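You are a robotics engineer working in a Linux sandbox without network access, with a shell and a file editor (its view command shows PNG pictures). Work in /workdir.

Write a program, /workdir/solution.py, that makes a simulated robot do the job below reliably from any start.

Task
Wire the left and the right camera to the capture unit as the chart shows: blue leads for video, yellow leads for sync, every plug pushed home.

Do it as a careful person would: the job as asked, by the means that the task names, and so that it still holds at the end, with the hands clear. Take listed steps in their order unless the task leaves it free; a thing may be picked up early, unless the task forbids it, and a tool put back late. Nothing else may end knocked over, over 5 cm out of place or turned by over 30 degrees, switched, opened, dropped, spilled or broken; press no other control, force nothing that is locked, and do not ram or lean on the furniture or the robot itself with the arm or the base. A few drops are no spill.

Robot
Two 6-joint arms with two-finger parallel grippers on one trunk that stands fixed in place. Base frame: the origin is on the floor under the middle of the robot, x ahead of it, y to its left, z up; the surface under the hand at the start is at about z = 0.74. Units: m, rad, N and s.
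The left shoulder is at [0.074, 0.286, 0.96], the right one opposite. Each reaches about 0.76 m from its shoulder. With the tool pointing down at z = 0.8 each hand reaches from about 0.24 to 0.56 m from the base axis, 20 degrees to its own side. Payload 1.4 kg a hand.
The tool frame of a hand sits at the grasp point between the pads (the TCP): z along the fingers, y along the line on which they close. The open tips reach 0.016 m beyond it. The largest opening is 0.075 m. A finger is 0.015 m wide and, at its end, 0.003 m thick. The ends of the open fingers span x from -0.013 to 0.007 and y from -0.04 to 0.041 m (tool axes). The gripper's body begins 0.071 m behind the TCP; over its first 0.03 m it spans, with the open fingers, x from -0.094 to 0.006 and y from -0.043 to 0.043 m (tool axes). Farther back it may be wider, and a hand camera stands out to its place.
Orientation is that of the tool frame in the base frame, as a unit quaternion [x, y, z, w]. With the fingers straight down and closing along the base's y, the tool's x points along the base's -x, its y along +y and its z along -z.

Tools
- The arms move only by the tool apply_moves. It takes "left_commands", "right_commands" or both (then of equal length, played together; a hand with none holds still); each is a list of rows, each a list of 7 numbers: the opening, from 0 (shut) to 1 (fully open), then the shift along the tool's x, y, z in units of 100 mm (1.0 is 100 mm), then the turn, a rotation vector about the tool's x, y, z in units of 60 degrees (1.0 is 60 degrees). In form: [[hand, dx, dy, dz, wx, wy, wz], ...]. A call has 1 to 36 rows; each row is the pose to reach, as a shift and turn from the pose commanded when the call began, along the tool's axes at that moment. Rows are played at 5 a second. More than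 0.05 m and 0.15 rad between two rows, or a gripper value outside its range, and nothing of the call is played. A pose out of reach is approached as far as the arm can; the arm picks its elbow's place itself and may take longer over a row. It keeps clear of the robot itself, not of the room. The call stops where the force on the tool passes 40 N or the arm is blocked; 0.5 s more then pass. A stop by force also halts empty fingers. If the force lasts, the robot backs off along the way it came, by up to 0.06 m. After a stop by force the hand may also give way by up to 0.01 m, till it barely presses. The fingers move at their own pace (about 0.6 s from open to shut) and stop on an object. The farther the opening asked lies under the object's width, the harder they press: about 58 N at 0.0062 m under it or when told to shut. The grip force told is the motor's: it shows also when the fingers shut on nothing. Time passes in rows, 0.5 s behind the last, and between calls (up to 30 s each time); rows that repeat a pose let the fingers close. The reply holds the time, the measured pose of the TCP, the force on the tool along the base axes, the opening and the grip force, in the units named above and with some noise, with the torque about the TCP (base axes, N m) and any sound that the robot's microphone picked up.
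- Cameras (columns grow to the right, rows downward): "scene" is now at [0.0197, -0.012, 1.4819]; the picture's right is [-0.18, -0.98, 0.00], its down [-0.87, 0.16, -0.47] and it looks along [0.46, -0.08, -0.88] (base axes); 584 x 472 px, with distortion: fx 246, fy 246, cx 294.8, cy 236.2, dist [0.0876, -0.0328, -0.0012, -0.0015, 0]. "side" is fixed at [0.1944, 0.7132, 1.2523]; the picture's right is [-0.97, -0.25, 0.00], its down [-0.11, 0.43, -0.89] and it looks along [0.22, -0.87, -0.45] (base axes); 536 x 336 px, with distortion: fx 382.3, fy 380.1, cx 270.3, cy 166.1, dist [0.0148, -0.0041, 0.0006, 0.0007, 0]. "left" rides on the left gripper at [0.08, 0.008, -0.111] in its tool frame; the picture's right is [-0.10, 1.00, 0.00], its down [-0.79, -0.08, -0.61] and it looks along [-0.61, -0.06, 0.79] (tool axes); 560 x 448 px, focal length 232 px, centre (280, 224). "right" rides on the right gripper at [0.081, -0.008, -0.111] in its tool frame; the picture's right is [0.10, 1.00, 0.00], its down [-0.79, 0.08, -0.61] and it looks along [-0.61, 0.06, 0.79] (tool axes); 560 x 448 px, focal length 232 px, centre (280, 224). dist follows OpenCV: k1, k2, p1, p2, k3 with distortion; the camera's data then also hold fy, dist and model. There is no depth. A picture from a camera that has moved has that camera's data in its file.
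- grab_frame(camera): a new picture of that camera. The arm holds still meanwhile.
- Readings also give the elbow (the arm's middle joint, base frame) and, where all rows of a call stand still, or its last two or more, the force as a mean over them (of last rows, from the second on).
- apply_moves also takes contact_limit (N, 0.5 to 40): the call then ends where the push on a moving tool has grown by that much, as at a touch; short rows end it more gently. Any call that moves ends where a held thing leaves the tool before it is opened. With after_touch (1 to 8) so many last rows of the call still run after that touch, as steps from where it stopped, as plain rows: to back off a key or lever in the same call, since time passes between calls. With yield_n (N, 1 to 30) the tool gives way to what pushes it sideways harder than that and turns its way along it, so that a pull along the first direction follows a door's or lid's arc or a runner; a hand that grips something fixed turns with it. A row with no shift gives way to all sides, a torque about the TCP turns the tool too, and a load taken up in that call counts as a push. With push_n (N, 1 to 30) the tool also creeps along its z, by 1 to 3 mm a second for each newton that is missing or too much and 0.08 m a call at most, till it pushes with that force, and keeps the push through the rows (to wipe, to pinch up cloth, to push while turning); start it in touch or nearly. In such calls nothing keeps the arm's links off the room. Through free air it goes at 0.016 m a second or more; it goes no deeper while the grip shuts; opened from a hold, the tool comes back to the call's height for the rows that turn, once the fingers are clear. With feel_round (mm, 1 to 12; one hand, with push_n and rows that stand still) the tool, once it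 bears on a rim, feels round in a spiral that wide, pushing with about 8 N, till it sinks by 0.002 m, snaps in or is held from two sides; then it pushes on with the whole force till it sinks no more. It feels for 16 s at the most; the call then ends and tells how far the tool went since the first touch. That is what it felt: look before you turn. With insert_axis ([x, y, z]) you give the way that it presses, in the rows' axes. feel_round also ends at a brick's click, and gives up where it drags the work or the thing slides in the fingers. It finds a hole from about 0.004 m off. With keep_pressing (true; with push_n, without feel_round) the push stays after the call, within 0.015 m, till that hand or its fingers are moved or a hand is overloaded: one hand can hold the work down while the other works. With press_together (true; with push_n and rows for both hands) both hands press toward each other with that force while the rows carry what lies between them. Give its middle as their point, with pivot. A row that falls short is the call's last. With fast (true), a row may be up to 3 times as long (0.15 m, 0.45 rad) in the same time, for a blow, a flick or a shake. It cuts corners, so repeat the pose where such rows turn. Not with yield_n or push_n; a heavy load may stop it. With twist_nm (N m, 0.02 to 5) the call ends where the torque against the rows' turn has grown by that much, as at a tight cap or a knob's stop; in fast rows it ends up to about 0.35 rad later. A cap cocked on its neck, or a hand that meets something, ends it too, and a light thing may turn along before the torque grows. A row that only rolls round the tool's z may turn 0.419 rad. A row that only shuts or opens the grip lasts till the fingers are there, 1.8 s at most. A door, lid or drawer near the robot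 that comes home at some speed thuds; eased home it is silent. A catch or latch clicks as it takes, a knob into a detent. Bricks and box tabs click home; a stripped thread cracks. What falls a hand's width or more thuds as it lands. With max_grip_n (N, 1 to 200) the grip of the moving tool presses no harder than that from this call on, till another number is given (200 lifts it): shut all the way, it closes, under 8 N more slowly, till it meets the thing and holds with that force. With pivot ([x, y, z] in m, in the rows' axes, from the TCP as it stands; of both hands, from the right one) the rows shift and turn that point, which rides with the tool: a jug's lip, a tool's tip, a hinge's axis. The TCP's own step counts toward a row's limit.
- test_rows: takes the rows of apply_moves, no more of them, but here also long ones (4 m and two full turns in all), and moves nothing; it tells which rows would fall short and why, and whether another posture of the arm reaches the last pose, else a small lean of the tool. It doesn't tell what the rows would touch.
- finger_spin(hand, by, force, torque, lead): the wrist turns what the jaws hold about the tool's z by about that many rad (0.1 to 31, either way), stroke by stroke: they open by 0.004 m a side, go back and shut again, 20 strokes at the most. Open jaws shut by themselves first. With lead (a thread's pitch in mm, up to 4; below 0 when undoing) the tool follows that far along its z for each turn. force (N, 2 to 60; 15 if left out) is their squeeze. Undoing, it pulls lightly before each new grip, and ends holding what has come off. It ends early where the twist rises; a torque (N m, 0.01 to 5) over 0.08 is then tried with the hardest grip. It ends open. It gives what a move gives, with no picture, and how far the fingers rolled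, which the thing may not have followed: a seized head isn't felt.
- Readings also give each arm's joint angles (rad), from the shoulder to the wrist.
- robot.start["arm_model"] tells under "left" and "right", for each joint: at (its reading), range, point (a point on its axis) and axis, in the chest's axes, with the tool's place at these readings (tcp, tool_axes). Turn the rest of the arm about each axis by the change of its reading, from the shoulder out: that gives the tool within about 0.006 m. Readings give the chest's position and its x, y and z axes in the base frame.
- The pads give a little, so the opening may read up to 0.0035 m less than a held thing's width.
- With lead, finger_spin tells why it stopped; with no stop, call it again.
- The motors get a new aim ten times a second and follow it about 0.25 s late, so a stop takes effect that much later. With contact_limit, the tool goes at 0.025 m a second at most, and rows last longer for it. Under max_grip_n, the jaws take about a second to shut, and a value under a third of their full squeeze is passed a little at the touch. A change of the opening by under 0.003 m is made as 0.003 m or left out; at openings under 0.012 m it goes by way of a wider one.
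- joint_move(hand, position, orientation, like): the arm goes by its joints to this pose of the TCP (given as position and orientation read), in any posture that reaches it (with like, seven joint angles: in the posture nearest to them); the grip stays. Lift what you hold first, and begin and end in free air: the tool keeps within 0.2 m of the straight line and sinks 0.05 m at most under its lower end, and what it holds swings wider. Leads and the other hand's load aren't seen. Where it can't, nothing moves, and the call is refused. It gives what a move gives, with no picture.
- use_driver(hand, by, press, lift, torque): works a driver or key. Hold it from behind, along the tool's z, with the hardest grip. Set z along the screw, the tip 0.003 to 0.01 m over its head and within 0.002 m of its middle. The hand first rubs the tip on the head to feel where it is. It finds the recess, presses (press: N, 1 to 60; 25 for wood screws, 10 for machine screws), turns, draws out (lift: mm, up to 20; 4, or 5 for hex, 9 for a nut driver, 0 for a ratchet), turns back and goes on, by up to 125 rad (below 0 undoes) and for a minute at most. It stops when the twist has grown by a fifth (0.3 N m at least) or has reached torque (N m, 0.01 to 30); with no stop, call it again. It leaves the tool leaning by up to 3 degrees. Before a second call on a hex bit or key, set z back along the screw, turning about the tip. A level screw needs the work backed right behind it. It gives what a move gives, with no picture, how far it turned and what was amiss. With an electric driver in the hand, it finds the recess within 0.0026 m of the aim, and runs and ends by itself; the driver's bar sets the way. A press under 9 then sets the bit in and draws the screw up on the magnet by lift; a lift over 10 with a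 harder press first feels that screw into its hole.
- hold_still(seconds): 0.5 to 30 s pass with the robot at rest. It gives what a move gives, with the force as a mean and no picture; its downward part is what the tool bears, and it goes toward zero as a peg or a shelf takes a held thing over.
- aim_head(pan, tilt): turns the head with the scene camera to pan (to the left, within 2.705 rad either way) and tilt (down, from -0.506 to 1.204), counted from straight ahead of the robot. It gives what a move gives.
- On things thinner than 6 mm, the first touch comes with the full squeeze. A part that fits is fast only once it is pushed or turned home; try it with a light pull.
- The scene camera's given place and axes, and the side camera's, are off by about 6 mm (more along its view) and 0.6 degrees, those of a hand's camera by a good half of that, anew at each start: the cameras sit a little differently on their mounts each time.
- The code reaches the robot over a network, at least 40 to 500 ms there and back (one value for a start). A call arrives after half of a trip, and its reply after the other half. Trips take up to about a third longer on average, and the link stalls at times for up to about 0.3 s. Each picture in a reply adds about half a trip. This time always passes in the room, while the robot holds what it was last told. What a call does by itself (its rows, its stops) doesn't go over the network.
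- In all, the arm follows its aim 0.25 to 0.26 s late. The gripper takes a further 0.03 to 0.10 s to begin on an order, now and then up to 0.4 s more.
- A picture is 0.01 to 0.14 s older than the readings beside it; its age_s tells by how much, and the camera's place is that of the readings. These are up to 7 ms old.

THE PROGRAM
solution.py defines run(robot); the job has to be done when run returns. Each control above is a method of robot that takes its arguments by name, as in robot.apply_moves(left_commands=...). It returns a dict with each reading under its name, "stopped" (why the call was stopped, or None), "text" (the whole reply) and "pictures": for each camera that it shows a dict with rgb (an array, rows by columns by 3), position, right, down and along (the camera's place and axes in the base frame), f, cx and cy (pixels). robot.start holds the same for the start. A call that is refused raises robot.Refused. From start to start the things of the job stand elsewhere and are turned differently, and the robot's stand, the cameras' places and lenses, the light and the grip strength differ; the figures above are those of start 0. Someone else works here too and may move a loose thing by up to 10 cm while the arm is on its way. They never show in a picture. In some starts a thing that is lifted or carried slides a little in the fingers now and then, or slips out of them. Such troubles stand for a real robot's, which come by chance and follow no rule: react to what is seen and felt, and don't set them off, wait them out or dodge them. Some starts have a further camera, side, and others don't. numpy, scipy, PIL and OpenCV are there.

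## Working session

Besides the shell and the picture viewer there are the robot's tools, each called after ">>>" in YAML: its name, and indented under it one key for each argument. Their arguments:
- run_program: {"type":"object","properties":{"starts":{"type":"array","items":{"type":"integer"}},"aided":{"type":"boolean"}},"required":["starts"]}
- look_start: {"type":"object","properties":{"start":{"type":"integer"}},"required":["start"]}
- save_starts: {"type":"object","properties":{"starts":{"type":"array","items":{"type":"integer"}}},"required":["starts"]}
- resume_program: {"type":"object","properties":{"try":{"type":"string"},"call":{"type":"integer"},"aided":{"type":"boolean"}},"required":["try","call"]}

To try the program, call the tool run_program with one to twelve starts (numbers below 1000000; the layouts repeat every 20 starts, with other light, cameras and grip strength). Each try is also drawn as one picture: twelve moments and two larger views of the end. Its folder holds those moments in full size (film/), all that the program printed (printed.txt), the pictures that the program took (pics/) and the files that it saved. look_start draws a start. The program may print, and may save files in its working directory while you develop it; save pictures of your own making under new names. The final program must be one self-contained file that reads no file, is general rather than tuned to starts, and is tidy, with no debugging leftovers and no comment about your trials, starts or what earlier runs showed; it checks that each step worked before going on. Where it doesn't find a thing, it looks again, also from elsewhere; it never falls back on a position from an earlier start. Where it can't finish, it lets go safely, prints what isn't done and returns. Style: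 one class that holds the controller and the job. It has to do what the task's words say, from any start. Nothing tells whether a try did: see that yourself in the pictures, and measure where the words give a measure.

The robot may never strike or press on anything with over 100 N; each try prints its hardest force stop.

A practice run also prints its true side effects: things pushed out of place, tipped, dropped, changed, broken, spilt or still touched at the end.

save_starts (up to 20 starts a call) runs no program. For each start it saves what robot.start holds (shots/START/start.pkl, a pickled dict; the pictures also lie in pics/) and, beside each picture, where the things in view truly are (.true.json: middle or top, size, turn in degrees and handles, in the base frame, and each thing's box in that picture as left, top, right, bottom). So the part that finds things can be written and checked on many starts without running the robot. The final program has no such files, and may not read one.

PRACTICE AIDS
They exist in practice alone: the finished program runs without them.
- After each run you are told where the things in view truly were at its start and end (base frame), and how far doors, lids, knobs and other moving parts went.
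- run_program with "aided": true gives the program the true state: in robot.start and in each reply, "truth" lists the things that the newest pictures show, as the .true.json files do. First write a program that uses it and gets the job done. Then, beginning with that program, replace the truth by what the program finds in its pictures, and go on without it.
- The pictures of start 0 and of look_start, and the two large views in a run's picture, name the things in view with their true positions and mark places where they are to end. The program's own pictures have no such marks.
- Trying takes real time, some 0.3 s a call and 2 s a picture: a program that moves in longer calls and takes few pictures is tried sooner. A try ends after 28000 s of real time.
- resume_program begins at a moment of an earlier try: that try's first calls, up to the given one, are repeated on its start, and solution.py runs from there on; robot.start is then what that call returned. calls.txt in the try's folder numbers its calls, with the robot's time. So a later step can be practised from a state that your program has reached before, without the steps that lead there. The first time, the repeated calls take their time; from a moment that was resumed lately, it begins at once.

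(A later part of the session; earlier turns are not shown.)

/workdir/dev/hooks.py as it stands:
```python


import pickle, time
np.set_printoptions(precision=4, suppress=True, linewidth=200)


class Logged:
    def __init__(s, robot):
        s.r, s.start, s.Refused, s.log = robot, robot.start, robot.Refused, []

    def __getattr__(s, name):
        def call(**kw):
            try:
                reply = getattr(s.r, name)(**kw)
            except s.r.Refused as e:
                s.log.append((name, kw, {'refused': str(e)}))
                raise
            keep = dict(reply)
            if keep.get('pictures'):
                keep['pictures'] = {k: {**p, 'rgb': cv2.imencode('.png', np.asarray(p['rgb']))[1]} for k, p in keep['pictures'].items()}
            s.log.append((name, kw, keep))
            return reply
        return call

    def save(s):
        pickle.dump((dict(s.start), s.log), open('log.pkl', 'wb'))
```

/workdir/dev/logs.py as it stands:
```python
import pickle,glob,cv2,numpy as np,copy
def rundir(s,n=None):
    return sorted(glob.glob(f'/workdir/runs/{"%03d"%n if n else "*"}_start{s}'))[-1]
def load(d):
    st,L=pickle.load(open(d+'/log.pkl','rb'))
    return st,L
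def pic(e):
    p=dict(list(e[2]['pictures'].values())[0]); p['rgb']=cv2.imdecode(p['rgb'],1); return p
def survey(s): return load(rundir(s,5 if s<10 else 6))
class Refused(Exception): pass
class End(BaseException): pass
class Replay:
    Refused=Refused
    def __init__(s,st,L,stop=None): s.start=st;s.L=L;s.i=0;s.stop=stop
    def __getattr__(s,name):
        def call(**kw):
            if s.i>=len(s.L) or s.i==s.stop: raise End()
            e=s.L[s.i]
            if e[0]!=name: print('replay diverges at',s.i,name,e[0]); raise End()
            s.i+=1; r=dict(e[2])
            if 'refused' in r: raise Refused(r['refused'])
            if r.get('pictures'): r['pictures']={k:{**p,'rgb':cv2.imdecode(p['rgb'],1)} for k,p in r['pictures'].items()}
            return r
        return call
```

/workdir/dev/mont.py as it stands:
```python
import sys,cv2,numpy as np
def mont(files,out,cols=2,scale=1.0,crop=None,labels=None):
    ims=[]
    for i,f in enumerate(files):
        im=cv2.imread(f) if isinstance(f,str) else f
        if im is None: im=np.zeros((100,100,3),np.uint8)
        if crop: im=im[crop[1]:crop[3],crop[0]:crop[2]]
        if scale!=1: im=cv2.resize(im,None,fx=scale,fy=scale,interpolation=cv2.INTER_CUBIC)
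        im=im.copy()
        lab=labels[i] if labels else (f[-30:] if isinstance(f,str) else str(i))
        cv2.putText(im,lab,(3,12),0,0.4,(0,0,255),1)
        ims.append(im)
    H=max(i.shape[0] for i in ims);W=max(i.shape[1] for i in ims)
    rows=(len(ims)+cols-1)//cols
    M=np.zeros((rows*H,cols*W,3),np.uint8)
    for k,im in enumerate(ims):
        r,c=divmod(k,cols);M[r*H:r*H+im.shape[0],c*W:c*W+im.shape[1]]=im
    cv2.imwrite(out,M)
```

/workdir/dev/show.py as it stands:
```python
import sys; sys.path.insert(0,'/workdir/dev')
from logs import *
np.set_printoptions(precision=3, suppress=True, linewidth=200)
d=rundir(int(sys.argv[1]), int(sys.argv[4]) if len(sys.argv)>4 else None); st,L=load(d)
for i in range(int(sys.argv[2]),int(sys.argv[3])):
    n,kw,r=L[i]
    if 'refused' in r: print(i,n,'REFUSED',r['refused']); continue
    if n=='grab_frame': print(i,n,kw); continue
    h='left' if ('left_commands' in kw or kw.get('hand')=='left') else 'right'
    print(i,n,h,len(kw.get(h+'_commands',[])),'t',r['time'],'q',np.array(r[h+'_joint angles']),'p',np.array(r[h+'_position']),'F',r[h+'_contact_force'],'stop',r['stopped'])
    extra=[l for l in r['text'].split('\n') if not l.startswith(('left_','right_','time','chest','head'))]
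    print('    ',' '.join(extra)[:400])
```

```bash
cd /workdir; for s in 8; do echo == $s; grep -v ' held ' runs/013_start$s/trace.txt | grep -v ' pull ' | grep -v ' face '| grep -v 'False' | cut -c1-170; done;  for s in 0; do echo == $s; grep -v ' held ' runs/013_start$s/trace.txt | grep -v ' pull ' | grep -v ' face '| grep -v 'dz.* 1[26] .*False' | cut -c1-170; done
```

```text
== 8
26 SURVEY 0 0 c8 by966 pp | 0 c11 by966 pp | 1 c22 by965 pp | 1 c18 by965 pp
26 PLUG IN ('camera', 'right', 1) right 10 0.0308 [ 490. -218.  747.] -90.0
29 hover 53 1.0 [-1.5 -3.4 -2.1  0.7 24.8 26.8]
30 touch 0.003 [-0.8 -3.  -2.1 -2.3  4.9 -6.1] [-0.5 -0.2  2.7]
31 touch 0.006 [-0.7 -2.9 -2.2 -5.2  3.6 -3.9] [0.4 0.2 2.5]
32 down 49 1.0 [-0.3  0.1 -0.7 -4.1 -7.5  6. ] [ 3.2 -0.8  0. ]
34 touch 0.003 [-1.3  0.1  0.2  2.8  1.2  1.6] [ 0.8 -0.2  5.5]
35 down 48 1.0 [ 2.2  0.6 -0.2 -1.1 12.9  7.9] [ 0.1 -1.2  0. ]
36 shut 0.0126
39 feel 0.008 [-2.9  2.4  4.3 -1.6 31.5  6.8] [-6.9 -0.2  0.7]
45 stroke [-13.4   1.4   0.2] [ 0.6  0.6 -0.4  0.8  8.3  1.2] [ 0.9  0.7 -0.3 -1.2 22.5  6.9] [-6.  -0.7  3. ]
50 stroke [-12.8   0.2  -1.2] [ 1.   1.1 -0.2 -5.5 12.1  3.6] [ 4.7  0.5  0.4  0.3 13.2  3.8] [-8.2 -0.5  3. ]
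64 feel 0.008 [ 0.9 -0.2  7.2 -1.6 22.   2.5] [-5.4  0.   1.8]
70 stroke [-12.7   1.3   0.6] [ 1.1 -0.1 -0.1  0.8 11.2  1.9] [4.5 0.7 1.  4.5 5.2 4.6] [-4.8 -0.6  1.9]
82 push dz 0.0 35 [14.2 -0.1  1.4 14.1 -9.7  5.6] True
86 feel 0.008 [ 1.5 -1.8  5.9 -0.6 20.9  2. ] [-6.3  0.1  0.4]
92 stroke [-12.1   0.6  -2. ] [ 0.8 -1.2 -0.5 -3.6 14.4  1.3] [ 5.   0.4  0.5  5.  18.6  4.7] [-6.1  0.1  1.3]
95 push dz 0.006 20 [13.9  0.5  0.2  8.2  0.8  7.9] True
100 feel 0.008 [ 1.1 -1.7  6.3 -5.  22.8 -2.7] [-6.5 -0.3  0. ]
106 stroke [-12.8  -2.8   0.5] [ 1.4  0.2 -0.4  1.5 14.7  0.4] [7.2 1.2 0.3 3.9 6.8 1.5] [-3.2  0.1  1.4]
109 push dz -0.006 20 [13.8  0.5 -0.   8.1  6.9  8.1] True
113 feel 0.008 [ 0.5  0.2  4.6 -1.  26.9  0.2] [-6.4 -0.3  0.8]
119 stroke [-10.6  -0.4  -0.4] [ 1.5  0.6  0.   1.6  8.7 -0.1] [5.  0.5 0.9 7.5 5.  7.2] [-5.3  0.4  2.5]
126 push dz 0.018 29 [14.2  0.3  1.2  9.8  1.8  4.8] True
138 SURVEY 1 0 c8 by956 pp | 0 c22 by956 pp | 1 c19 by801 pp | 1 c19 by801 Sp
138 PLUG IN ('unit', 'right', 1) left 0 0.0284 [461.7 204.8 747. ] 66.0
141 hover 55 0.9821 [-4.1  3.9 -0.1 -4.4 35.2 42.8]
142 touch 0.003 [ 0.6  0.6 -1.1  5.7 -2.8 -3.5] [-5.5  2.8  2.4]
143 touch 0.006 [ 0.1  0.8 -1.4  6.1 -1.7 -3.5] [ 0.3 -0.4  5.9]
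144 down 48 1.0 [ -1.7   0.8  -0.4  -1.4 -21.7   9.4] [ 0.3 -0.2 -0. ]
145 shut 0.0124
148 feel 0.008 [ -1.9  -0.4   8.2   7.5  26.5 -12. ] [-8.8  5.8 -0.2]
154 stroke [-12.  -0.   1.] [ 2.  -0.4  0.7 -1.2  2.3  1.2] [ 7.5 -0.4  0.6 -6.9 -2.4 -2.7] [-3.9  3.3  0.8]
159 push dz 0.012 29 [13.9 -0.6  0.4 -2.5  5.9 -8.1] True
164 feel 0.008 [ 1.4 -1.3  8.8  2.  15.  -9.4] [-7.4  5.9 -0.6]
170 stroke [-12.6   1.4   1.6] [ 2.4 -0.2  0.9 -1.7  3.5 -0.7] [ 7.9 -0.   0.7 -9.8  4.2 -5.6] [-6.   5.1 -0.2]
174 push dz 0.0 24 [ 14.1  -0.5   0.7  -1.2   8.6 -10.5] True
179 feel 0.008 [ 1.3 -1.5  7.8  2.  17.  -9. ] [-7.7  3.2  0.8]
185 stroke [-11.3  -0.1   0.3] [ 2.2 -0.3  0.8  2.1  1.5 -0.3] [ 8.3 -0.3  0.8 -2.7 -1.1 -4. ] [-6.3  3.9  0.1]
190 push dz 0.006 29 [ 14.1  -0.7   0.5   3.6   9.1 -11.5] True
195 feel 0.008 [  0.9  -1.6   7.2   3.8  20.  -12.6] [-6.2  4.4  1. ]
201 stroke [-11.3  -1.6  -0.5] [ 2.2 -0.2  0.5  0.8  4.9 -6.6] [  8.1   0.3   0.6  -9.5   3.5 -10.1] [-5.8  4.3  0.1]
205 push dz -0.006 24 [ 13.5  -0.5   0.4  -7.6   4.6 -12. ] True
210 feel 0.008 [  1.   -1.    8.1   5.1  22.6 -11.8] [-3.7  2.2  1.7]
216 stroke [-11.8  -0.5   0.3] [ 1.4  0.1 -0.2 -3.   2.2  0.1] [ 7.9 -0.   0.7 -6.1 -2.2 -5.6] [-5.9  5.7  0.5]
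221 push dz 0.018 29 [ 13.6  -0.9   0.  -12.1   5.3 -13.6] True
== 0
26 SURVEY 0 0 c6 by220 pp | 0 c11 by220 pp | 1 c11 by92 pp | 1 c10 by92 pp
26 PLUG IN ('camera', 'left', 1) left -10 0.0308 [370. 232. 747.] 90.0
29 hover 59 1.0 [-2.4  4.   0.3 -1.8 26.7 22.5]
30 touch 0.003 [-2.5  3.4  0.4  5.2 11.7  0.4] [-1.6  1.5  6.8]
31 down 47 1.0 [ -0.   -0.6  -0.6  -4.4 -13.    2.8] [3.6 3.1 0.1]
33 touch 0.003 [-3.6  2.9 -0.1  8.5 13.2  0.1] [-1.6  0.6  5.8]
34 down 46 1.0 [ 1.6 -0.1 -0.9 -0.5 22.5 -6.3] [2.9 3.1 0.1]
35 shut 0.0126
38 feel 0.008 [-0.9 -0.1  4.7 10.3 28.5 -6.5] [-5.1  1.7 -0.2]
44 stroke [-14.    0.1  -0.6] [ 1.1 -0.2 -0.7  1.5  7.3 -1.7] [ 4.8 -0.   0.2 -3.5 13.5 -3.8] [-5.9  1.8  2.2]
47 push dz 0.012 20 [10.1 -0.3  0.2  2.2 18.1 -7.6] False
48 push dz 0.012 24 [13.8 -0.3 -0.2 -3.2  7.1 -5. ] True
52 feel 0.008 [ 0.6 -0.7  5.9  2.1 25.  -7. ] [-6.1  2.6  0.3]
58 stroke [-12.9  -0.1  -0. ] [ 0.7  0.9 -1.4  2.9  9.6 -3.2] [ 7.7  0.4 -0.1 -4.7  2.1 -1.8] [-3.8  0.5  1.7]
61 push dz 0.0 20 [14.1  0.5 -0.  -0.8  4.6 -2.9] True
65 feel 0.008 [ 0.6  0.6  5.1  3.8 29.6 -4.1] [-6.5  1.7  0.5]
71 stroke [-11.    1.1  -0.9] [ 0.7  0.7 -1.3  3.  11.3 -0.4] [ 7.6  0.1  0.1 -0.4 -0.5 -2.8] [-5.  2.  3.]
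74 push dz 0.006 20 [13.8 -0.2  0.1  2.1  1.9 -4.2] True
78 feel 0.008 [  0.8  -0.    6.1  10.7  24.2 -10. ] [-5.9  2.8  0.5]
84 stroke [-12.5   0.6  -0.2] [ 1.7 -0.4 -0.3  4.8  8.7 -5.3] [ 8.  -0.   0.1  3.4  3.9 -4.2] [-4.8  1.2  2.2]
87 push dz -0.006 20 [14.  -0.   0.4 -4.2  0.7 -3. ] True
91 feel 0.008 [ 0.8 -0.5  5.8  4.  24.1 -8.6] [-5.6  2.1  1.5]
97 stroke [-10.9  -0.5  -0.1] [ 2.   0.   0.4 -2.1  7.1 -1. ] [ 7.7 -0.1  0.4 -2.   4.2 -0.8] [-5.1  1.6  1.1]
100 push dz 0.018 20 [14.  -0.1  0.2 -4.2  5.  -2.5] True
112 SURVEY 1 0 c18 by212 pp | 0 c6 by212 pp | 1 c9 by118 pp | 1 c20 by118 Sp
112 TUG ('unit', 'left', 1) right 0 35 [ 411.5 -289.9  747. ] [354.4 -52.7 740. ] [-2.2 39.9  0.   0.   0.   0. ]
115 cable 0.8474877 0.0
116 touch 0.003 [-2.9 -2.1  0.1 -2.6  6.3  5.1] [-2.2  0.4  5.7]
117 shut 0.0025
131 SURVEY 2 0 c25 by209 pp | 0 c9 by209 pp | 1 c22 by61 pp | 1 c26 by61 Sp
131 TUG ('unit', 'left', 1) left 0 35 [ 409.5 -251.9  747. ] [363. -76. 740.] [-9.1 38.9  0.   0.   0.   0. ]
134 cable 0.73120105 -0.001
135 touch 0.003 [-3.1  1.5  1.  10.6 10.2 -2.1] [-0.7  2.2  9.4]
136 shut 0.0032
150 SURVEY 3 0 c15 by207 pp | 0 c6 by207 pp | 1 c9 by107 pp | 1 c18 by107 Sp
150 RESTAGE ('unit', 'left', 1) right 180 10 [ 412.3 -209.3  747. ] -72.0 [-63.6 -47.    0.    0.    0.    0. ]
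154 hover 51 0.9444 [ -3.2  -0.5   0.5  -4.4   2.5 -11.2]
155 touch 0.003 [-2.1 -2.8 -0.4 -5.9  3.  -2.9] [ 0.1 -1.5  5.4]
156 down 37 0.881 [  0.   -0.5  -0.2   1.7 -25.1  32.3] [ 2.6 -2.  -0.1]
157 shut 0.0126
172 SURVEY 4 0 c6 by211 pp | 0 c22 by211 pp | 1 c11 by64 pp | 1 c15 by64 Sp
172 TUG ('unit', 'left', 1) left 0 35 [ 332.9 -259.7  747. ] [293.5 -83.  740. ] [ 3.4 39.9  0.   0.   0.   0. ]
176 cable 0.70856214 -0.004
177 touch 0.003 [1.1 3.1 1.9 8.6 7.4 6.8] [0.1 3.5 9.3]
178 shut 0.0032
193 SURVEY 5 0 c6 by214 pp | 0 c20 by214 pp | 1 c15 by64 pS | 1 c10 by64 pp
193 TUG ('unit', 'left', 1) left 0 35 [ 315.5 -217.9  747. ] [285.3 -50.2 740. ] [ 2.1 39.9  0.   0.   0.   0. ]
197 cable 0.7242236 -0.002
198 touch 0.003 [-1.3  3.   1.7 11.   5.7  3.5] [-1.1  3.4 11.3]
199 shut 0.0025
214 SURVEY 6 0 c6 by217 pp | 0 c21 by217 pp | 1 c11 by101 pp | 1 c15 by101 Sp
214 TUG ('unit', 'left', 1) left 0 35 [ 314.9 -175.7  747. ] [276.6  -3.8 740. ] [-2.2 39.9  0.   0.   0.   0. ]
218 cable 0.79055226 -0.003
219 touch 0.003 [-0.9  4.4  2.  12.8 11.3  5. ] [-0.4  6.4 16.6]
220 shut 0.0029
234 SURVEY 7 0 c18 by197 pp | 0 c7 by197 pp | 1 c16 by184 pS | 1 c13 by184 pp
234 TUG ('unit', 'left', 1) left 0 35 [ 299.5 -137.9  747. ] [268.7  30.3 740. ] [-2.1 39.9  0.   0.   0.   0. ]
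238 cable 0.7874387 -0.002
239 touch 0.003 [-3.7  5.9  2.  18.6 14.2  5. ] [-1.6  5.6 17.2]
240 shut 0.0025
254 SURVEY 8 0 c20 by194 pp | 0 c6 by194 pp | 1 c13 by306 pp | 1 c16 by306 Sp
254 TUG ('unit', 'left', 1) left 0 35 [283.5 -99.9 747. ] [258.2  59.8 740. ] [ 0.6 40.   0.   0.   0.   0. ]
258 cable 0.81966364 0.0
259 touch 0.003 [-4.9  4.8  2.1 20.1 21.4  5.7] [-2.3  6.8 21.6]
262 shut 0.0032
277 SURVEY 9 0 c18 by357 pp | 0 c10 by357 pp | 1 c12 by325 pp | 1 c16 by325 Sp
277 TUG ('unit', 'left', 1) left 180 35 [273.5 -61.9 747. ] [288.6 215.8 740. ] [39.4  7.1  0.   0.   0.   0. ]
281 SETBACK the left arm was stopped
292 SURVEY 10 0 c18 by369 pp | 0 c9 by369 pp | 1 c12 by322 pp | 1 c16 by322 Sp
292 TUG ('unit', 'left', 1) left 180 10 [273.5 -61.9 747. ] [287.8 214.7 740. ] [38.4 11.1  0.   0.   0.   0. ]
295 cable 0.73023796 0.002
298 SETBACK the left arm was stopped
309 SURVEY 11 0 c10 by362 pp | 0 c18 by362 pp | 1 c16 by338 pS | 1 c13 by338 pp
309 TUG ('unit', 'left', 1) left 180 35 [273.5 -61.9 747. ] [291.2 216.3 740. ] [39.6  5.6  0.   0.   0.   0. ]
313 SETBACK the left arm was stopped
324 SURVEY 12 0 c18 by365 pp | 0 c9 by365 pp | 1 c12 by333 pp | 1 c16 by333 Sp
324 TUG ('unit', 'left', 1) left 180 10 [273.5 -61.9 747. ] [287.6 215.1 740. ] [38.4 11.1  0.   0.   0.   0. ]
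327 cable 0.7225369 0.003
330 SETBACK the left arm was stopped
341 SURVEY 13 0 c18 by364 pp | 0 c10 by364 pp | 1 c16 by349 pS | 1 c12 by349 pp
341 TUG ('unit', 'left', 1) left 180 10 [273.5 -61.9 747. ] [291.9 215.6 740. ] [39.7  4.9  0.   0.   0.   0. ]
344 cable 0.7354737 0.002
347 SETBACK the left arm was stopped
358 SURVEY 14 0 c18 by363 pp | 0 c10 by363 pp | 1 c12 by339 pp | 1 c16 by339 Sp
358 TUG ('unit', 'left', 1) left 180 35 [273.5 -61.9 747. ] [303.8 214.9 740. ] [39.5 -6.1  0.   0.   0.   0. ]
362 SETBACK the left arm was stopped
373 SURVEY 15 0 c19 by362 pp | 0 c9 by362 pp | 1 c16 by336 pS | 1 c13 by336 pp
373 TUG ('unit', 'left', 1) left 180 10 [273.5 -61.9 747. ] [291.9 215.3 740. ] [39.7  4.9  0.   0.   0.   0. ]
376 cable 0.7472347 0.002
379 SETBACK the left arm was stopped
```

```bash
cd /workdir/dev; python - <<'EOF'
from mont import mont
d='/workdir/runs/013_start0/'
mont([d+'map%02d.png'%i for i in (0,1,2,3,4,6,8,9)],'/workdir/view/a.png',2,1.4)
EOF
```

```text
(no output)
```

View /workdir/view/a.png

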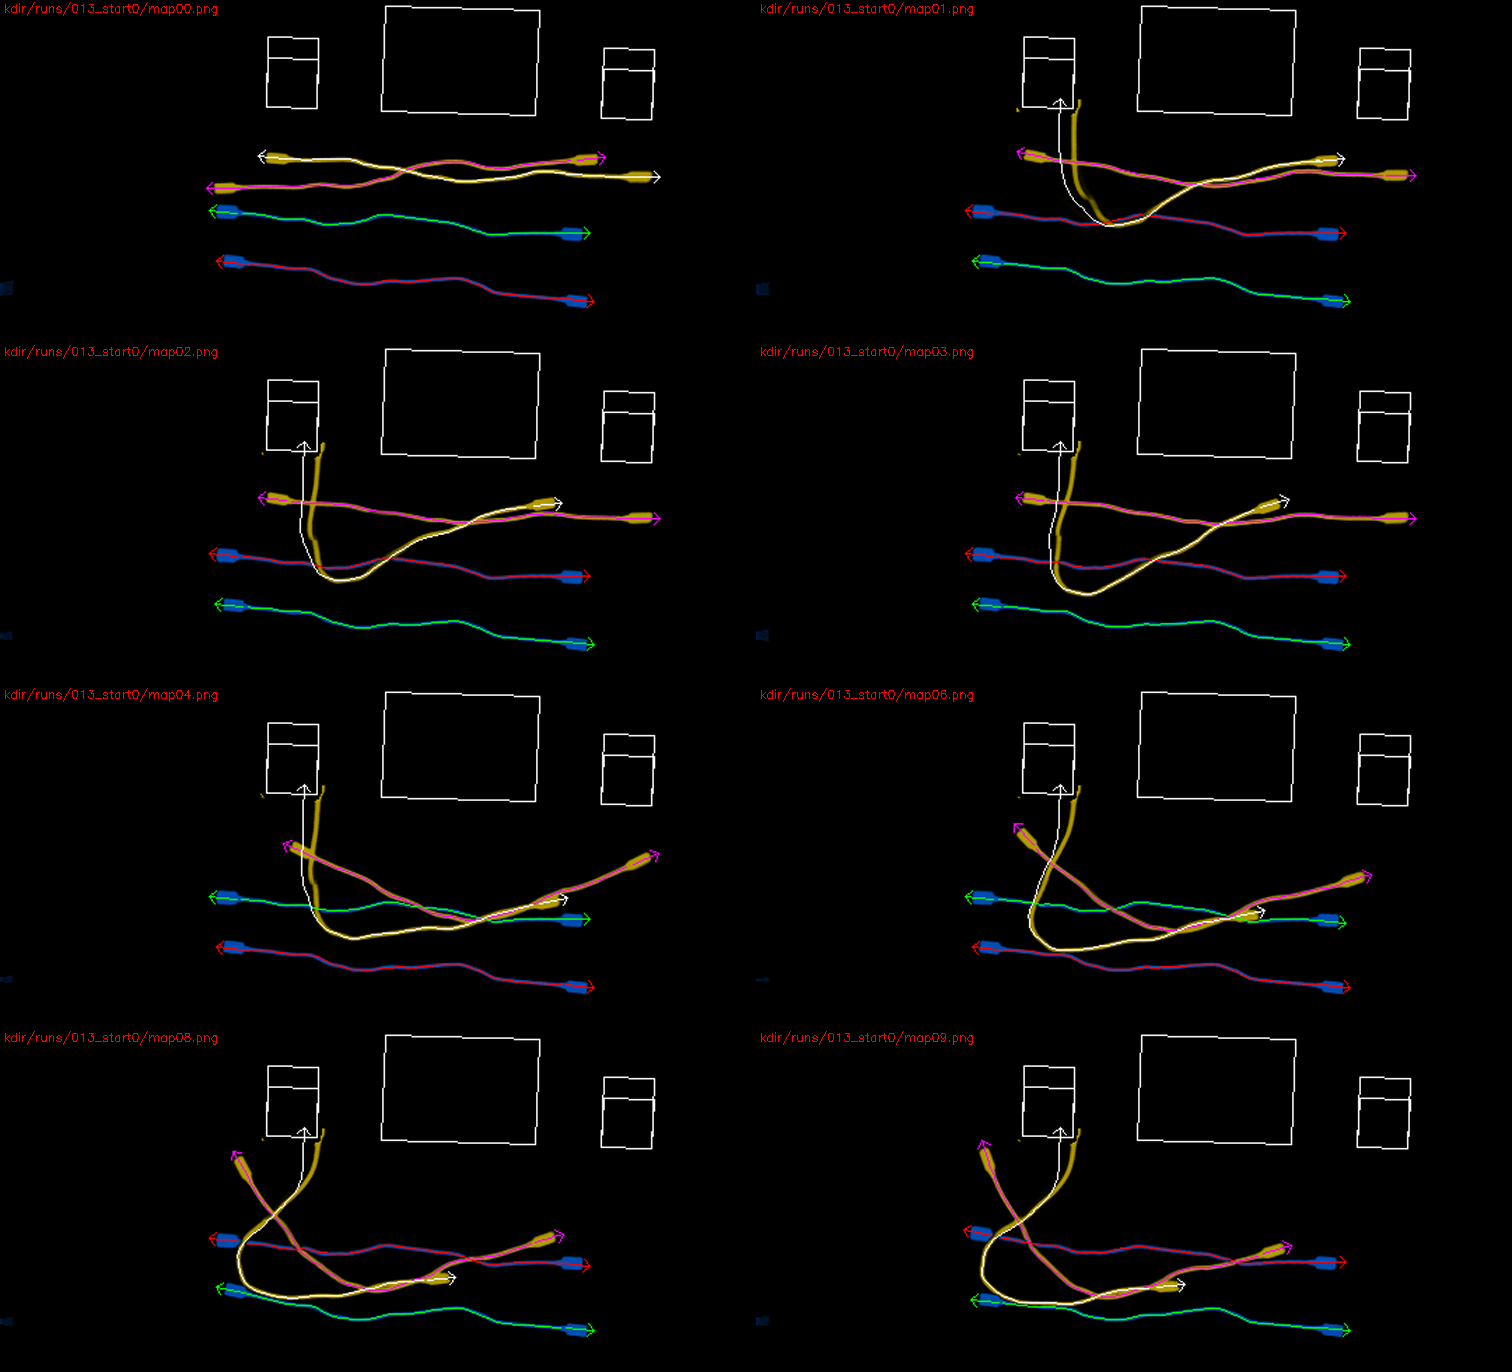

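```bash
cd /workdir; for s in 0 1 5 8; do echo == $s; grep -E ' pull | push ' runs/013_start$s/trace.txt | awk '{ if ($2=="push") {last=$0} else { if (last!="") printf "\n%s ->", substr(last,1,45) " " substr(last,length(last)-4); last=""; gsub(/\[/," "); printf " %s:%s", $3, $4 } }'; echo; done; grep -A8 'dz 0.012 20' runs/013_start8/trace.txt | head -12; grep ' held ' runs/013_start8/trace.txt | head -16; python dev/show.py 0 258 263
```

```text
== 0

48 push dz 0.012 24 [13.8 -0.3 -0.2 -3.2  7.1  True -> 8:-7.8
61 push dz 0.0 20 [14.1  0.5 -0.  -0.8  4.6 -  True -> 8:-12.
74 push dz 0.006 20 [13.8 -0.2  0.1  2.1  1.9  True -> 8:-11.3
87 push dz -0.006 20 [14.  -0.   0.4 -4.2  0.  True -> 8:-11.
== 1

45 push dz 0.012 20 [ 13.   -0.9  -0.2 -11.4   True -> 8:-10.6
63 push dz 0.0 20 [13.2 -0.2 -0.9 -6.9 -1.4 -  True -> 8:9.2 14:-11.1
77 push dz 0.006 20 [13.2 -0.9 -0.2 -4.1  6.6  True -> 8:-11.3
89 push dz -0.006 16 [13.2 -0.7 -0.5  0.7  6.  True -> 8:9.4 14:-12.3
137 push dz 0.012 20 [13.2  1.5  0.4  2.5 10.  True -> 8:11.6 14:-5.4
151 push dz 0.0 20 [12.8  1.  -1.2 -2.7  4.9   True -> 8:11.4 14:-4.
170 push dz 0.006 20 [12.9  1.5 -0.4  0.9 14.  True -> 8:11.7 14:0.1
184 push dz -0.006 20 [13.5  0.9  0.2 -0.8  3  True -> 8:11.4 14:-2.5
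== 5

50 push dz 0.012 24 [12.6  0.7  0.1  3.8  7.   True -> 8:-12.2
72 push dz 0.0 35 [ 11.4  -0.2   0.9   8.  -1 False -> 8:-11.
94 push dz 0.006 35 [ 13.5  -0.    0.3   6.6   True -> 8:-9.9
110 push dz -0.006 24 [13.8 -0.3  0.3  4.4 -3  True -> 8:10.3 14:-7.8
163 push dz 0.012 20 [13.9 -0.6 -0.1 -1.9  7.  True -> 8:10.3 14:-8.
177 push dz 0.0 20 [14.1  0.3 -0.3 -1.7  2.6   True -> 8:10.5 14:-10.8
195 push dz 0.006 29 [14.3  0.5  0.3 -2.5  2.  True -> 8:10.2 14:-11.9
209 push dz -0.006 20 [13.9  0.5 -0.1 -2.6  0  True -> 8:10.6 14:-9.3
== 8

60 push dz 0.012 35 [ 9.2 -0.1  0.8 11.1  7.1 False -> 8:-14.9
82 push dz 0.0 35 [14.2 -0.1  1.4 14.1 -9.7    True -> 8:-12.5
95 push dz 0.006 20 [13.9  0.5  0.2  8.2  0.8  True -> 8:9.8 14:-13.1
109 push dz -0.006 20 [13.8  0.5 -0.   8.1  6  True -> 8:-10.3
159 push dz 0.012 29 [13.9 -0.6  0.4 -2.5  5.  True -> 8:12.3 14:-5.2
174 push dz 0.0 24 [ 14.1  -0.5   0.7  -1.2    True -> 8:12.4 14:-9.4
190 push dz 0.006 29 [ 14.1  -0.7   0.5   3.6  True -> 8:10.1 14:-7.
205 push dz -0.006 24 [ 13.5  -0.5   0.4  -7.  True -> 8:12.5 14:-8.9
53 push dz 0.012 20 [ 7.7  0.1  0.5  4.1 22.7  6.1] False
54 push dz 0.012 24 [ 8.   0.3  0.3  7.8 23.5  6.8] False
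57 push dz 0.012 29 [ 8.9  0.1  0.4  8.7 18.7  6.1] False
60 push dz 0.012 35 [ 9.2 -0.1  0.8 11.1  7.1  5.8] False
61 pull 8 [-14.9  -1.7 -13.2 -11.9  43.6   3. ]
63 held 34 0.7391 [ 0.7 -0.2 -0.  -1.2 11.6  6.9] [  5.5   0.4  -0.4  -4.8 -64.5  11.2]
64 feel 0.008 [ 0.9 -0.2  7.2 -1.6 22.   2.5] [-5.4  0.   1.8]
65 face [0.7]
65 held 34 0.7234 [  0.    0.1   0.   -1.3 -15.1  -4.3] [  4.7   0.4  -0.2  -5.9 -79.7   6.8]
--
157 push dz 0.012 20 [  9.    0.2  -0.7   7.4  14.  -10.6] False
158 push dz 0.012 24 [ 10.3  -0.2   0.6   3.3  13.8 -10.2] False
38 held 32 0.6809 [  0.6   0.3   0.8  -1.2 -53.4   0.3] [  0.8   0.3   0.6  -1.2 -25.7   0.3]
40 held 34 0.7234 [  0.    0.    0.4  -0.8 -56.6   1.6] [  4.7   0.5  -0.4  -2.  -82.3   2. ]
43 held 34 0.7083 [ 0.  -0.  -0.  -0.6  3.2  0.2] [  4.8   0.5  -0.4  -2.6 -79.1   2.1]
48 held 37 0.7872 [ 0.   0.1 -0.  -0.6  3.   2.2] [  4.8   0.6  -0.4  -3.3 -76.1   4.3]
63 held 34 0.7391 [ 0.7 -0.2 -0.  -1.2 11.6  6.9] [  5.5   0.4  -0.4  -4.8 -64.5  11.2]
65 held 34 0.7234 [  0.    0.1   0.   -1.3 -15.1  -4.3] [  4.7   0.4  -0.2  -5.9 -79.7   6.8]
68 held 33 0.7021 [ 0.   0.  -0.1 -1.1  0.7  0. ] [  4.8   0.5  -0.3  -7.  -79.    6.8]
85 held 35 0.7292 [  1.1  -0.1  -0.   -0.9 -19.8   6.3] [  5.9   0.4  -0.2  -8.1 -98.8  13.1]
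87 held 34 0.7234 [ 0.   0.  -0.1 -0.6 24.2  2.1] [  4.7   0.3   0.1  -9.  -74.6  15.1]
90 held 35 0.7447 [ 0.   0.  -0.1 -0.5 14.4  9.3] [  4.7   0.4   0.1  -9.9 -60.1  24.3]
99 held 36 0.766 [  0.7   0.1  -0.   -0.8 -26.2  -2.7] [  5.4   0.5   0.1 -10.3 -86.3  21.7]
101 held 37 0.7872 [ 0.  -0.  -0.  -0.8 13.   2.3] [  4.6   0.4   0.4 -11.3 -73.3  23.8]
104 held 32 0.6809 [ 0.   0.  -0.2 -0.4 14.3 -0.9] [  4.6   0.4   0.2 -11.8 -59.1  22.8]
112 held 33 0.7021 [  0.4   0.1   0.1  -0.9 -25.8   1.9] [  4.9   0.6   0.3 -12.5 -84.9  24.9]
114 held 32 0.6667 [ 0.   0.1 -0.  -0.1 -0.3  0.1] [  4.6   0.6   0.4 -12.6 -85.2  25. ]
117 held 35 0.7292 [ 0.  -0.1  0.  -0.  -6.3 -3.8] [  4.7   0.5   0.4 -12.3 -91.5  21.2]
258 apply_moves left 12 t 620.4 q [ 0.709  0.337  0.     2.543 -0.155  1.103 -0.768] p [0.253 0.071 0.759] F [-2.3, 6.8, 21.6] stop None
     left joints allow a turn about the tool's z of: [0.524, -1.047]
259 apply_moves left 3 t 621.4 q [ 0.703  0.339  0.     2.543 -0.18   1.11  -0.773] p [0.26  0.069 0.761] F [0.8, 0.1, 0.0] stop stopped in row 1 (left hand): the force on the tool passed its limit at 40 N (the readings are from after the stop); the commanded pose is now the measured one
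     left joints allow a turn about the tool's z of: [0.698, -1.047] stops so far: 1, the hardest at 40 N stopped in row 1 (left hand): the force on the tool passed its limit at 40 N (the readings are from after the stop); the commanded pose is now the measured one
260 joint_move left 0 t 622.3 q [ 0.703  0.339  0.     2.543 -0.18   1.11  -0.773] p [0.26  0.07  0.761] F [0.6, 0.0, 0.1] stop stopped (left hand): the held thing left the tool; the commanded pose is now the measured one
     stops so far: 1, the hardest at 40 N stopped (left hand): the held thing left the tool; the commanded pose is now the measured one
261 joint_move right 0 t 623.2 q [-0.559  0.117  0.     1.754  1.25   1.597 -0.044] p [ 0.28  -0.445  0.966] F [0.3, -0.5, -0.7] stop None
     stops so far: 1, the hardest at 40 N
262 apply_moves left 5 t 624.9 q [ 0.696  0.26   0.     2.513 -0.087  1.098 -0.778] p [0.265 0.065 0.783] F [-1.0, -2.0, -3.1] stop None
     left joints allow a turn about the tool's z of: [1.222, -2.967] stops so far: 1, the hardest at 40 N
```

```bash
cd /workdir && ls && ls src dev && wc -l src/*.py && cat build.sh && cat src/p1_geometry.py
```

```text
build.sh
dev
pics
runs
shots
solution.py
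src
start0
view
dev:
E.pkl
E2.pkl
a1.py
a2.py
a3.py
a4.py
a5.py
a6.py
a7.py
a8.py
ba.py
ba2.py
base.py
base2.py
cache0.pkl
cache1.pkl
cache10.pkl
cache11.pkl
cache12.pkl
cache13.pkl
cache14.pkl
cache15.pkl
cache16.pkl
cache17.pkl
cache18.pkl
cache19.pkl
cache2.pkl
cache3.pkl
cache4.pkl
cache5.pkl
cache6.pkl
cache7.pkl
cache8.pkl
cache9.pkl
hooks.py
lib.py
logs.py
mont.py
old
plugviews.pkl
rp.py
show.py
t1.py
t10.py
t11.py
t12.py
t13.py
t2.py
t3.py
t4.py
t5.py
t6.py
t7.py
t8.py
t9.py
v1.py
v2.py
v3.py
v4.py
vis0.py
x_body.py
x_job.py
x_lever.py
x_pick.py
x_push.py
x_survey.py
x_tol.py

src:
p1_geometry.py
p2_vision.py
p3_leads.py
p4_trace.py
p5_grips.py
p6_motion.py
p7_handling.py
p8_plan.py
p9_run.py
  228 src/p1_geometry.py
  251 src/p2_vision.py
  119 src/p3_leads.py
  109 src/p4_trace.py
   61 src/p5_grips.py
  237 src/p6_motion.py
  174 src/p7_handling.py
  159 src/p8_plan.py
    4 src/p9_run.py
 1342 total
#!/bin/bash
cd /workdir
cat src/p[1-8]_*.py > dev/lib.py
if [ -n "$1" ]; then cat dev/lib.py dev/hooks.py dev/$1.py > solution.py; else cat src/p[1-9]_*.py > solution.py; fi
python -c "import ast;ast.parse(open('solution.py').read())"
"""Wire a stereo pair of cameras to its capture unit with four patch leads.

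All seeing is done with the two hand cameras. The rig (unit and cameras) is the
reference: every picture that shows it also calibrates the arm that took it.
The joints are soft and sticky, so moves and pushes are planned joint by joint.
"""
from contextlib import suppress
from itertools import product
from types import SimpleNamespace as Record

import cv2
import numpy as np

X, Y, Z = np.eye(3)
HANDS = ("left", "right")
SIDE = {"left": 1, "right": -1}
TABLE = 0.74
FULL_OPENING = 0.075


# ---------------------------------------------------------------- geometry

def rotation(vector):
    return cv2.Rodrigues(np.asarray(vector, float))[0]


def rotation_vector(matrix):
    axis = np.array([matrix[2, 1] - matrix[1, 2], matrix[0, 2] - matrix[2, 0],
                     matrix[1, 0] - matrix[0, 1]]) / 2
    sine = np.linalg.norm(axis)
    return axis * np.arctan2(sine, (np.trace(matrix) - 1) / 2) / max(sine, 1e-12)


def frame(place=(0, 0, 0), axes=np.eye(3)):
    pose = np.eye(4)
    pose[:3, :3], pose[:3, 3] = axes, place
    return pose


def squared_up(axes):
    u, _, vt = np.linalg.svd(axes)
    return u @ vt


def quaternion_axes(quaternion):
    vector, w = np.array(quaternion[:3], float), quaternion[3]
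    sine = np.linalg.norm(vector)
    return rotation(vector * 2 * np.arctan2(sine, w) / max(sine, 1e-12))


def twist(step):
    """The pose that a small shift and rotation vector lead to."""
    return frame(step[:3], rotation(step[3:]))


def untwist(pose):
    return np.r_[pose[:3, 3], rotation_vector(pose[:3, :3])]


def inverse(pose):
    return frame(-pose[:3, :3].T @ pose[:3, 3], pose[:3, :3].T)


def carry(pose, points):
    return np.asarray(points) @ pose[:3, :3].T + pose[:3, 3]


def shifted(pose, shift):
    return frame(pose[:3, 3] + shift, pose[:3, :3])


def pose_gap(start, end):
    """Shift and rotation vector from one pose to another, in the outer axes."""
    return np.r_[end[:3, 3] - start[:3, 3], rotation_vector(end[:3, :3] @ start[:3, :3].T)]


def heading(pose):
    return np.arctan2(pose[1, 0], pose[0, 0])


def wrapped(angle):
    return (angle + np.pi) % (2 * np.pi) - np.pi


def level_pose(place, yaw):
    return frame(place, rotation(Z * yaw))


def hand_pose(place, yaw, lean):
    """A tool pose whose fingers point down, leaning forward toward yaw."""
    return frame(place, rotation(Z * yaw) @ rotation(-Y * lean) @ np.diag([-1.0, 1.0, -1.0]))


def hand_yaw(pose):
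    return np.arctan2(-pose[0, 1], pose[1, 1])


def spread(shift, degrees):
    """Covariance of a pose from its uncertainty in metres and in degrees."""
    return np.diag(np.r_[np.ones(3) * shift, np.radians(np.ones(3) * degrees)] ** 2)


# ---------------------------------------------------------------- one arm

MOVING_JOINTS = [0, 1, 3, 4, 5, 6]
STIFFNESS = np.array([80.0, 80.0, 80.0, 10.0, 10.0, 10.0])   # N m / rad
STICTION = np.array([5, 21, 17, 19, 16, 12]) / 1000          # rad that a joint trails its aim
BACKLASH = np.array([3.0, 1.5, 0.0, 0.0, 3.0, 1.7]) / 1000
# What is calibrated: joint zeros, sag, the arm's base and the camera's mount.
CALIBRATION_SPREAD = np.r_[[0.035] * 6, [0.04] * 3, 0.02, 0.02, 0.008, 0.02, 0.02, 0.05,
                           [0.0015] * 3, [0.006] * 3]
MODEL_NOISE = spread(0.0004, 0.12)


def nominal_mount(hand):
    along = np.array([-0.6092, -0.0595 * SIDE[hand], 0.7908])
    right = np.array([-0.0975 * SIDE[hand], 0.9952, 0.0])
    return frame((0.080, 0.008 * SIDE[hand], -0.111),
                 squared_up(np.column_stack([right, np.cross(along, right), along])))


def new_arm(start, hand):
    model = start["arm_model"][hand]
    chest = np.array(start["chest position"])
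    axes = np.array(model["axis"])[MOVING_JOINTS]
    zero = np.array(model["at"])[MOVING_JOINTS]
    tool = frame(model["tcp"] + chest, squared_up(np.array(model["tool_axes"]).T))
    return Record(
        hand=hand, zero=zero, tool=tool, limits=np.array(model["range"])[MOVING_JOINTS],
        points=np.array(model["point"])[MOVING_JOINTS] + chest, axes=axes / np.linalg.norm(axes, axis=1)[:, None],
        mount=nominal_mount(hand),
        calibration=np.zeros(len(CALIBRATION_SPREAD)), covariance=np.diag(CALIBRATION_SPREAD ** 2),
        sightings=[], trim=np.eye(4), q=zero.copy(), aim=zero.copy(), slack=np.zeros(6),
        trail=np.array([-STICTION, STICTION]), opening=1.0, width=FULL_OPENING, force=np.zeros(3),
        gains=np.ones(3))


def forward(arm, q):
    """The tool's pose by the motors, and its Jacobian."""
    pose, axes, points = np.eye(4), np.empty((6, 3)), np.empty((6, 3))
    for i, angle in enumerate(q - arm.zero):
        axes[i], points[i] = pose[:3, :3] @ arm.axes[i], carry(pose, arm.points[i])
        turn = rotation(arm.axes[i] * angle)
        pose = pose @ frame(arm.points[i] - turn @ arm.points[i], turn)
    pose = pose @ arm.tool
    return pose, np.vstack([np.cross(axes, pose[:3, 3] - points).T, axes.T])


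def modelled_camera(arm, q, calibration):
    """Where the hand's camera is at these angles of the links."""
    q = q + calibration[:6]
    q[1:4] += calibration[6:9] * forward(arm, q)[1][2, 1:4]
    base = frame(arm.points[0]) @ twist(calibration[9:15]) @ frame(-arm.points[0])
    return base @ forward(arm, q)[0] @ arm.mount @ twist(calibration[15:])


def true_camera(arm, q=None):
    """The model's camera, trimmed by the newest picture. The links lag the motors by the gears' slack."""
    return modelled_camera(arm, arm.q - arm.slack if q is None else q, arm.calibration) @ arm.trim


def true_tool(arm, q=None):
    return true_camera(arm, q) @ inverse(arm.mount)


def true_jacobian(arm):
    q = arm.q - arm.slack
    return np.column_stack([pose_gap(true_tool(arm, q), true_tool(arm, q + 1e-5 * unit)) / 1e-5 for unit in np.eye(6)])


def solve_joints(arm, pose, q=None):
    """Joint angles, near q if given, that truly give this tool pose, or None."""
    if q is None:
        toward, sense = pose[:3, 3] - arm.points[0], arm.axes[0, 2]
        bearing = np.arctan2(toward[1], toward[0])
        q = [sense * bearing, 0.6, 1.6, 0.6, np.pi / 2, sense * wrapped(bearing - hand_yaw(pose))]
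    q = np.array(q)
    for _ in range(25):
        error = pose_gap(true_tool(arm, q), pose)
        if np.abs(error).max() < 3e-5:
            return q
        jacobian = forward(arm, q)[1]
        step = np.linalg.solve(jacobian.T @ jacobian + 1e-5 * np.eye(6), jacobian.T @ error)
        q += step / max(1.0, np.abs(step).max() / 0.4)
    return None


def joint_margin(arm, q):
    """How far the nearest joint is from its limit, or the elbow from being straight."""
    if q is None:
        return -1.0
    return min((q - arm.limits[:, 0]).min(), (arm.limits[:, 1] - q).min(), q[2] - 0.45)


def note_joints(arm, q, pose):
    """Take up a reading of the motors, refined with the more finely read pose of the tool."""
    reckoned, jacobian = forward(arm, q)
    weighted = jacobian.T / np.r_[[0.00015] * 3, [0.001] * 3] ** 2
    q = q + np.linalg.solve(weighted @ jacobian + np.eye(6) / 0.0008 ** 2, weighted @ pose_gap(reckoned, pose))
    arm.slack, arm.q = np.clip(arm.slack + q - arm.q, -BACKLASH, BACKLASH), q


def calibration_jacobian(arm, q):
    back = inverse(modelled_camera(arm, q, arm.calibration))
    return np.array([untwist(back @ modelled_camera(arm, q, arm.calibration + 1e-5 * unit)) / 1e-5
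                     for unit in np.eye(len(arm.calibration))]).T


def camera_covariance(arm):
    jacobian = calibration_jacobian(arm, arm.q - arm.slack)
    return jacobian @ arm.covariance @ jacobian.T + MODEL_NOISE


def calibrate(arm, camera, information):
    """Fit the arm's model to all places at which its camera was seen to be, this one included."""
    q = arm.q - arm.slack
    weight = information - information @ np.linalg.solve(np.linalg.inv(MODEL_NOISE) + information, information)
    arm.sightings.append(Record(q=q, camera=camera, weight=weight, jacobian=calibration_jacobian(arm, q)))
    for tolerance in (1e9, 60.0, 20.0, 20.0):
        normal = np.diag(CALIBRATION_SPREAD ** -2)
        pull = -normal @ arm.calibration
        for seen in arm.sightings:
            error = untwist(inverse(modelled_camera(arm, seen.q, arm.calibration)) @ seen.camera)
            weighted = seen.jacobian.T @ seen.weight / (1 + error @ seen.weight @ error / tolerance)
            normal, pull = normal + weighted @ seen.jacobian, pull + weighted @ error
        arm.covariance = np.linalg.inv(normal)
        arm.calibration = arm.calibration + arm.covariance @ pull
    arm.trim = inverse(modelled_camera(arm, q, arm.calibration)) @ camera
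```

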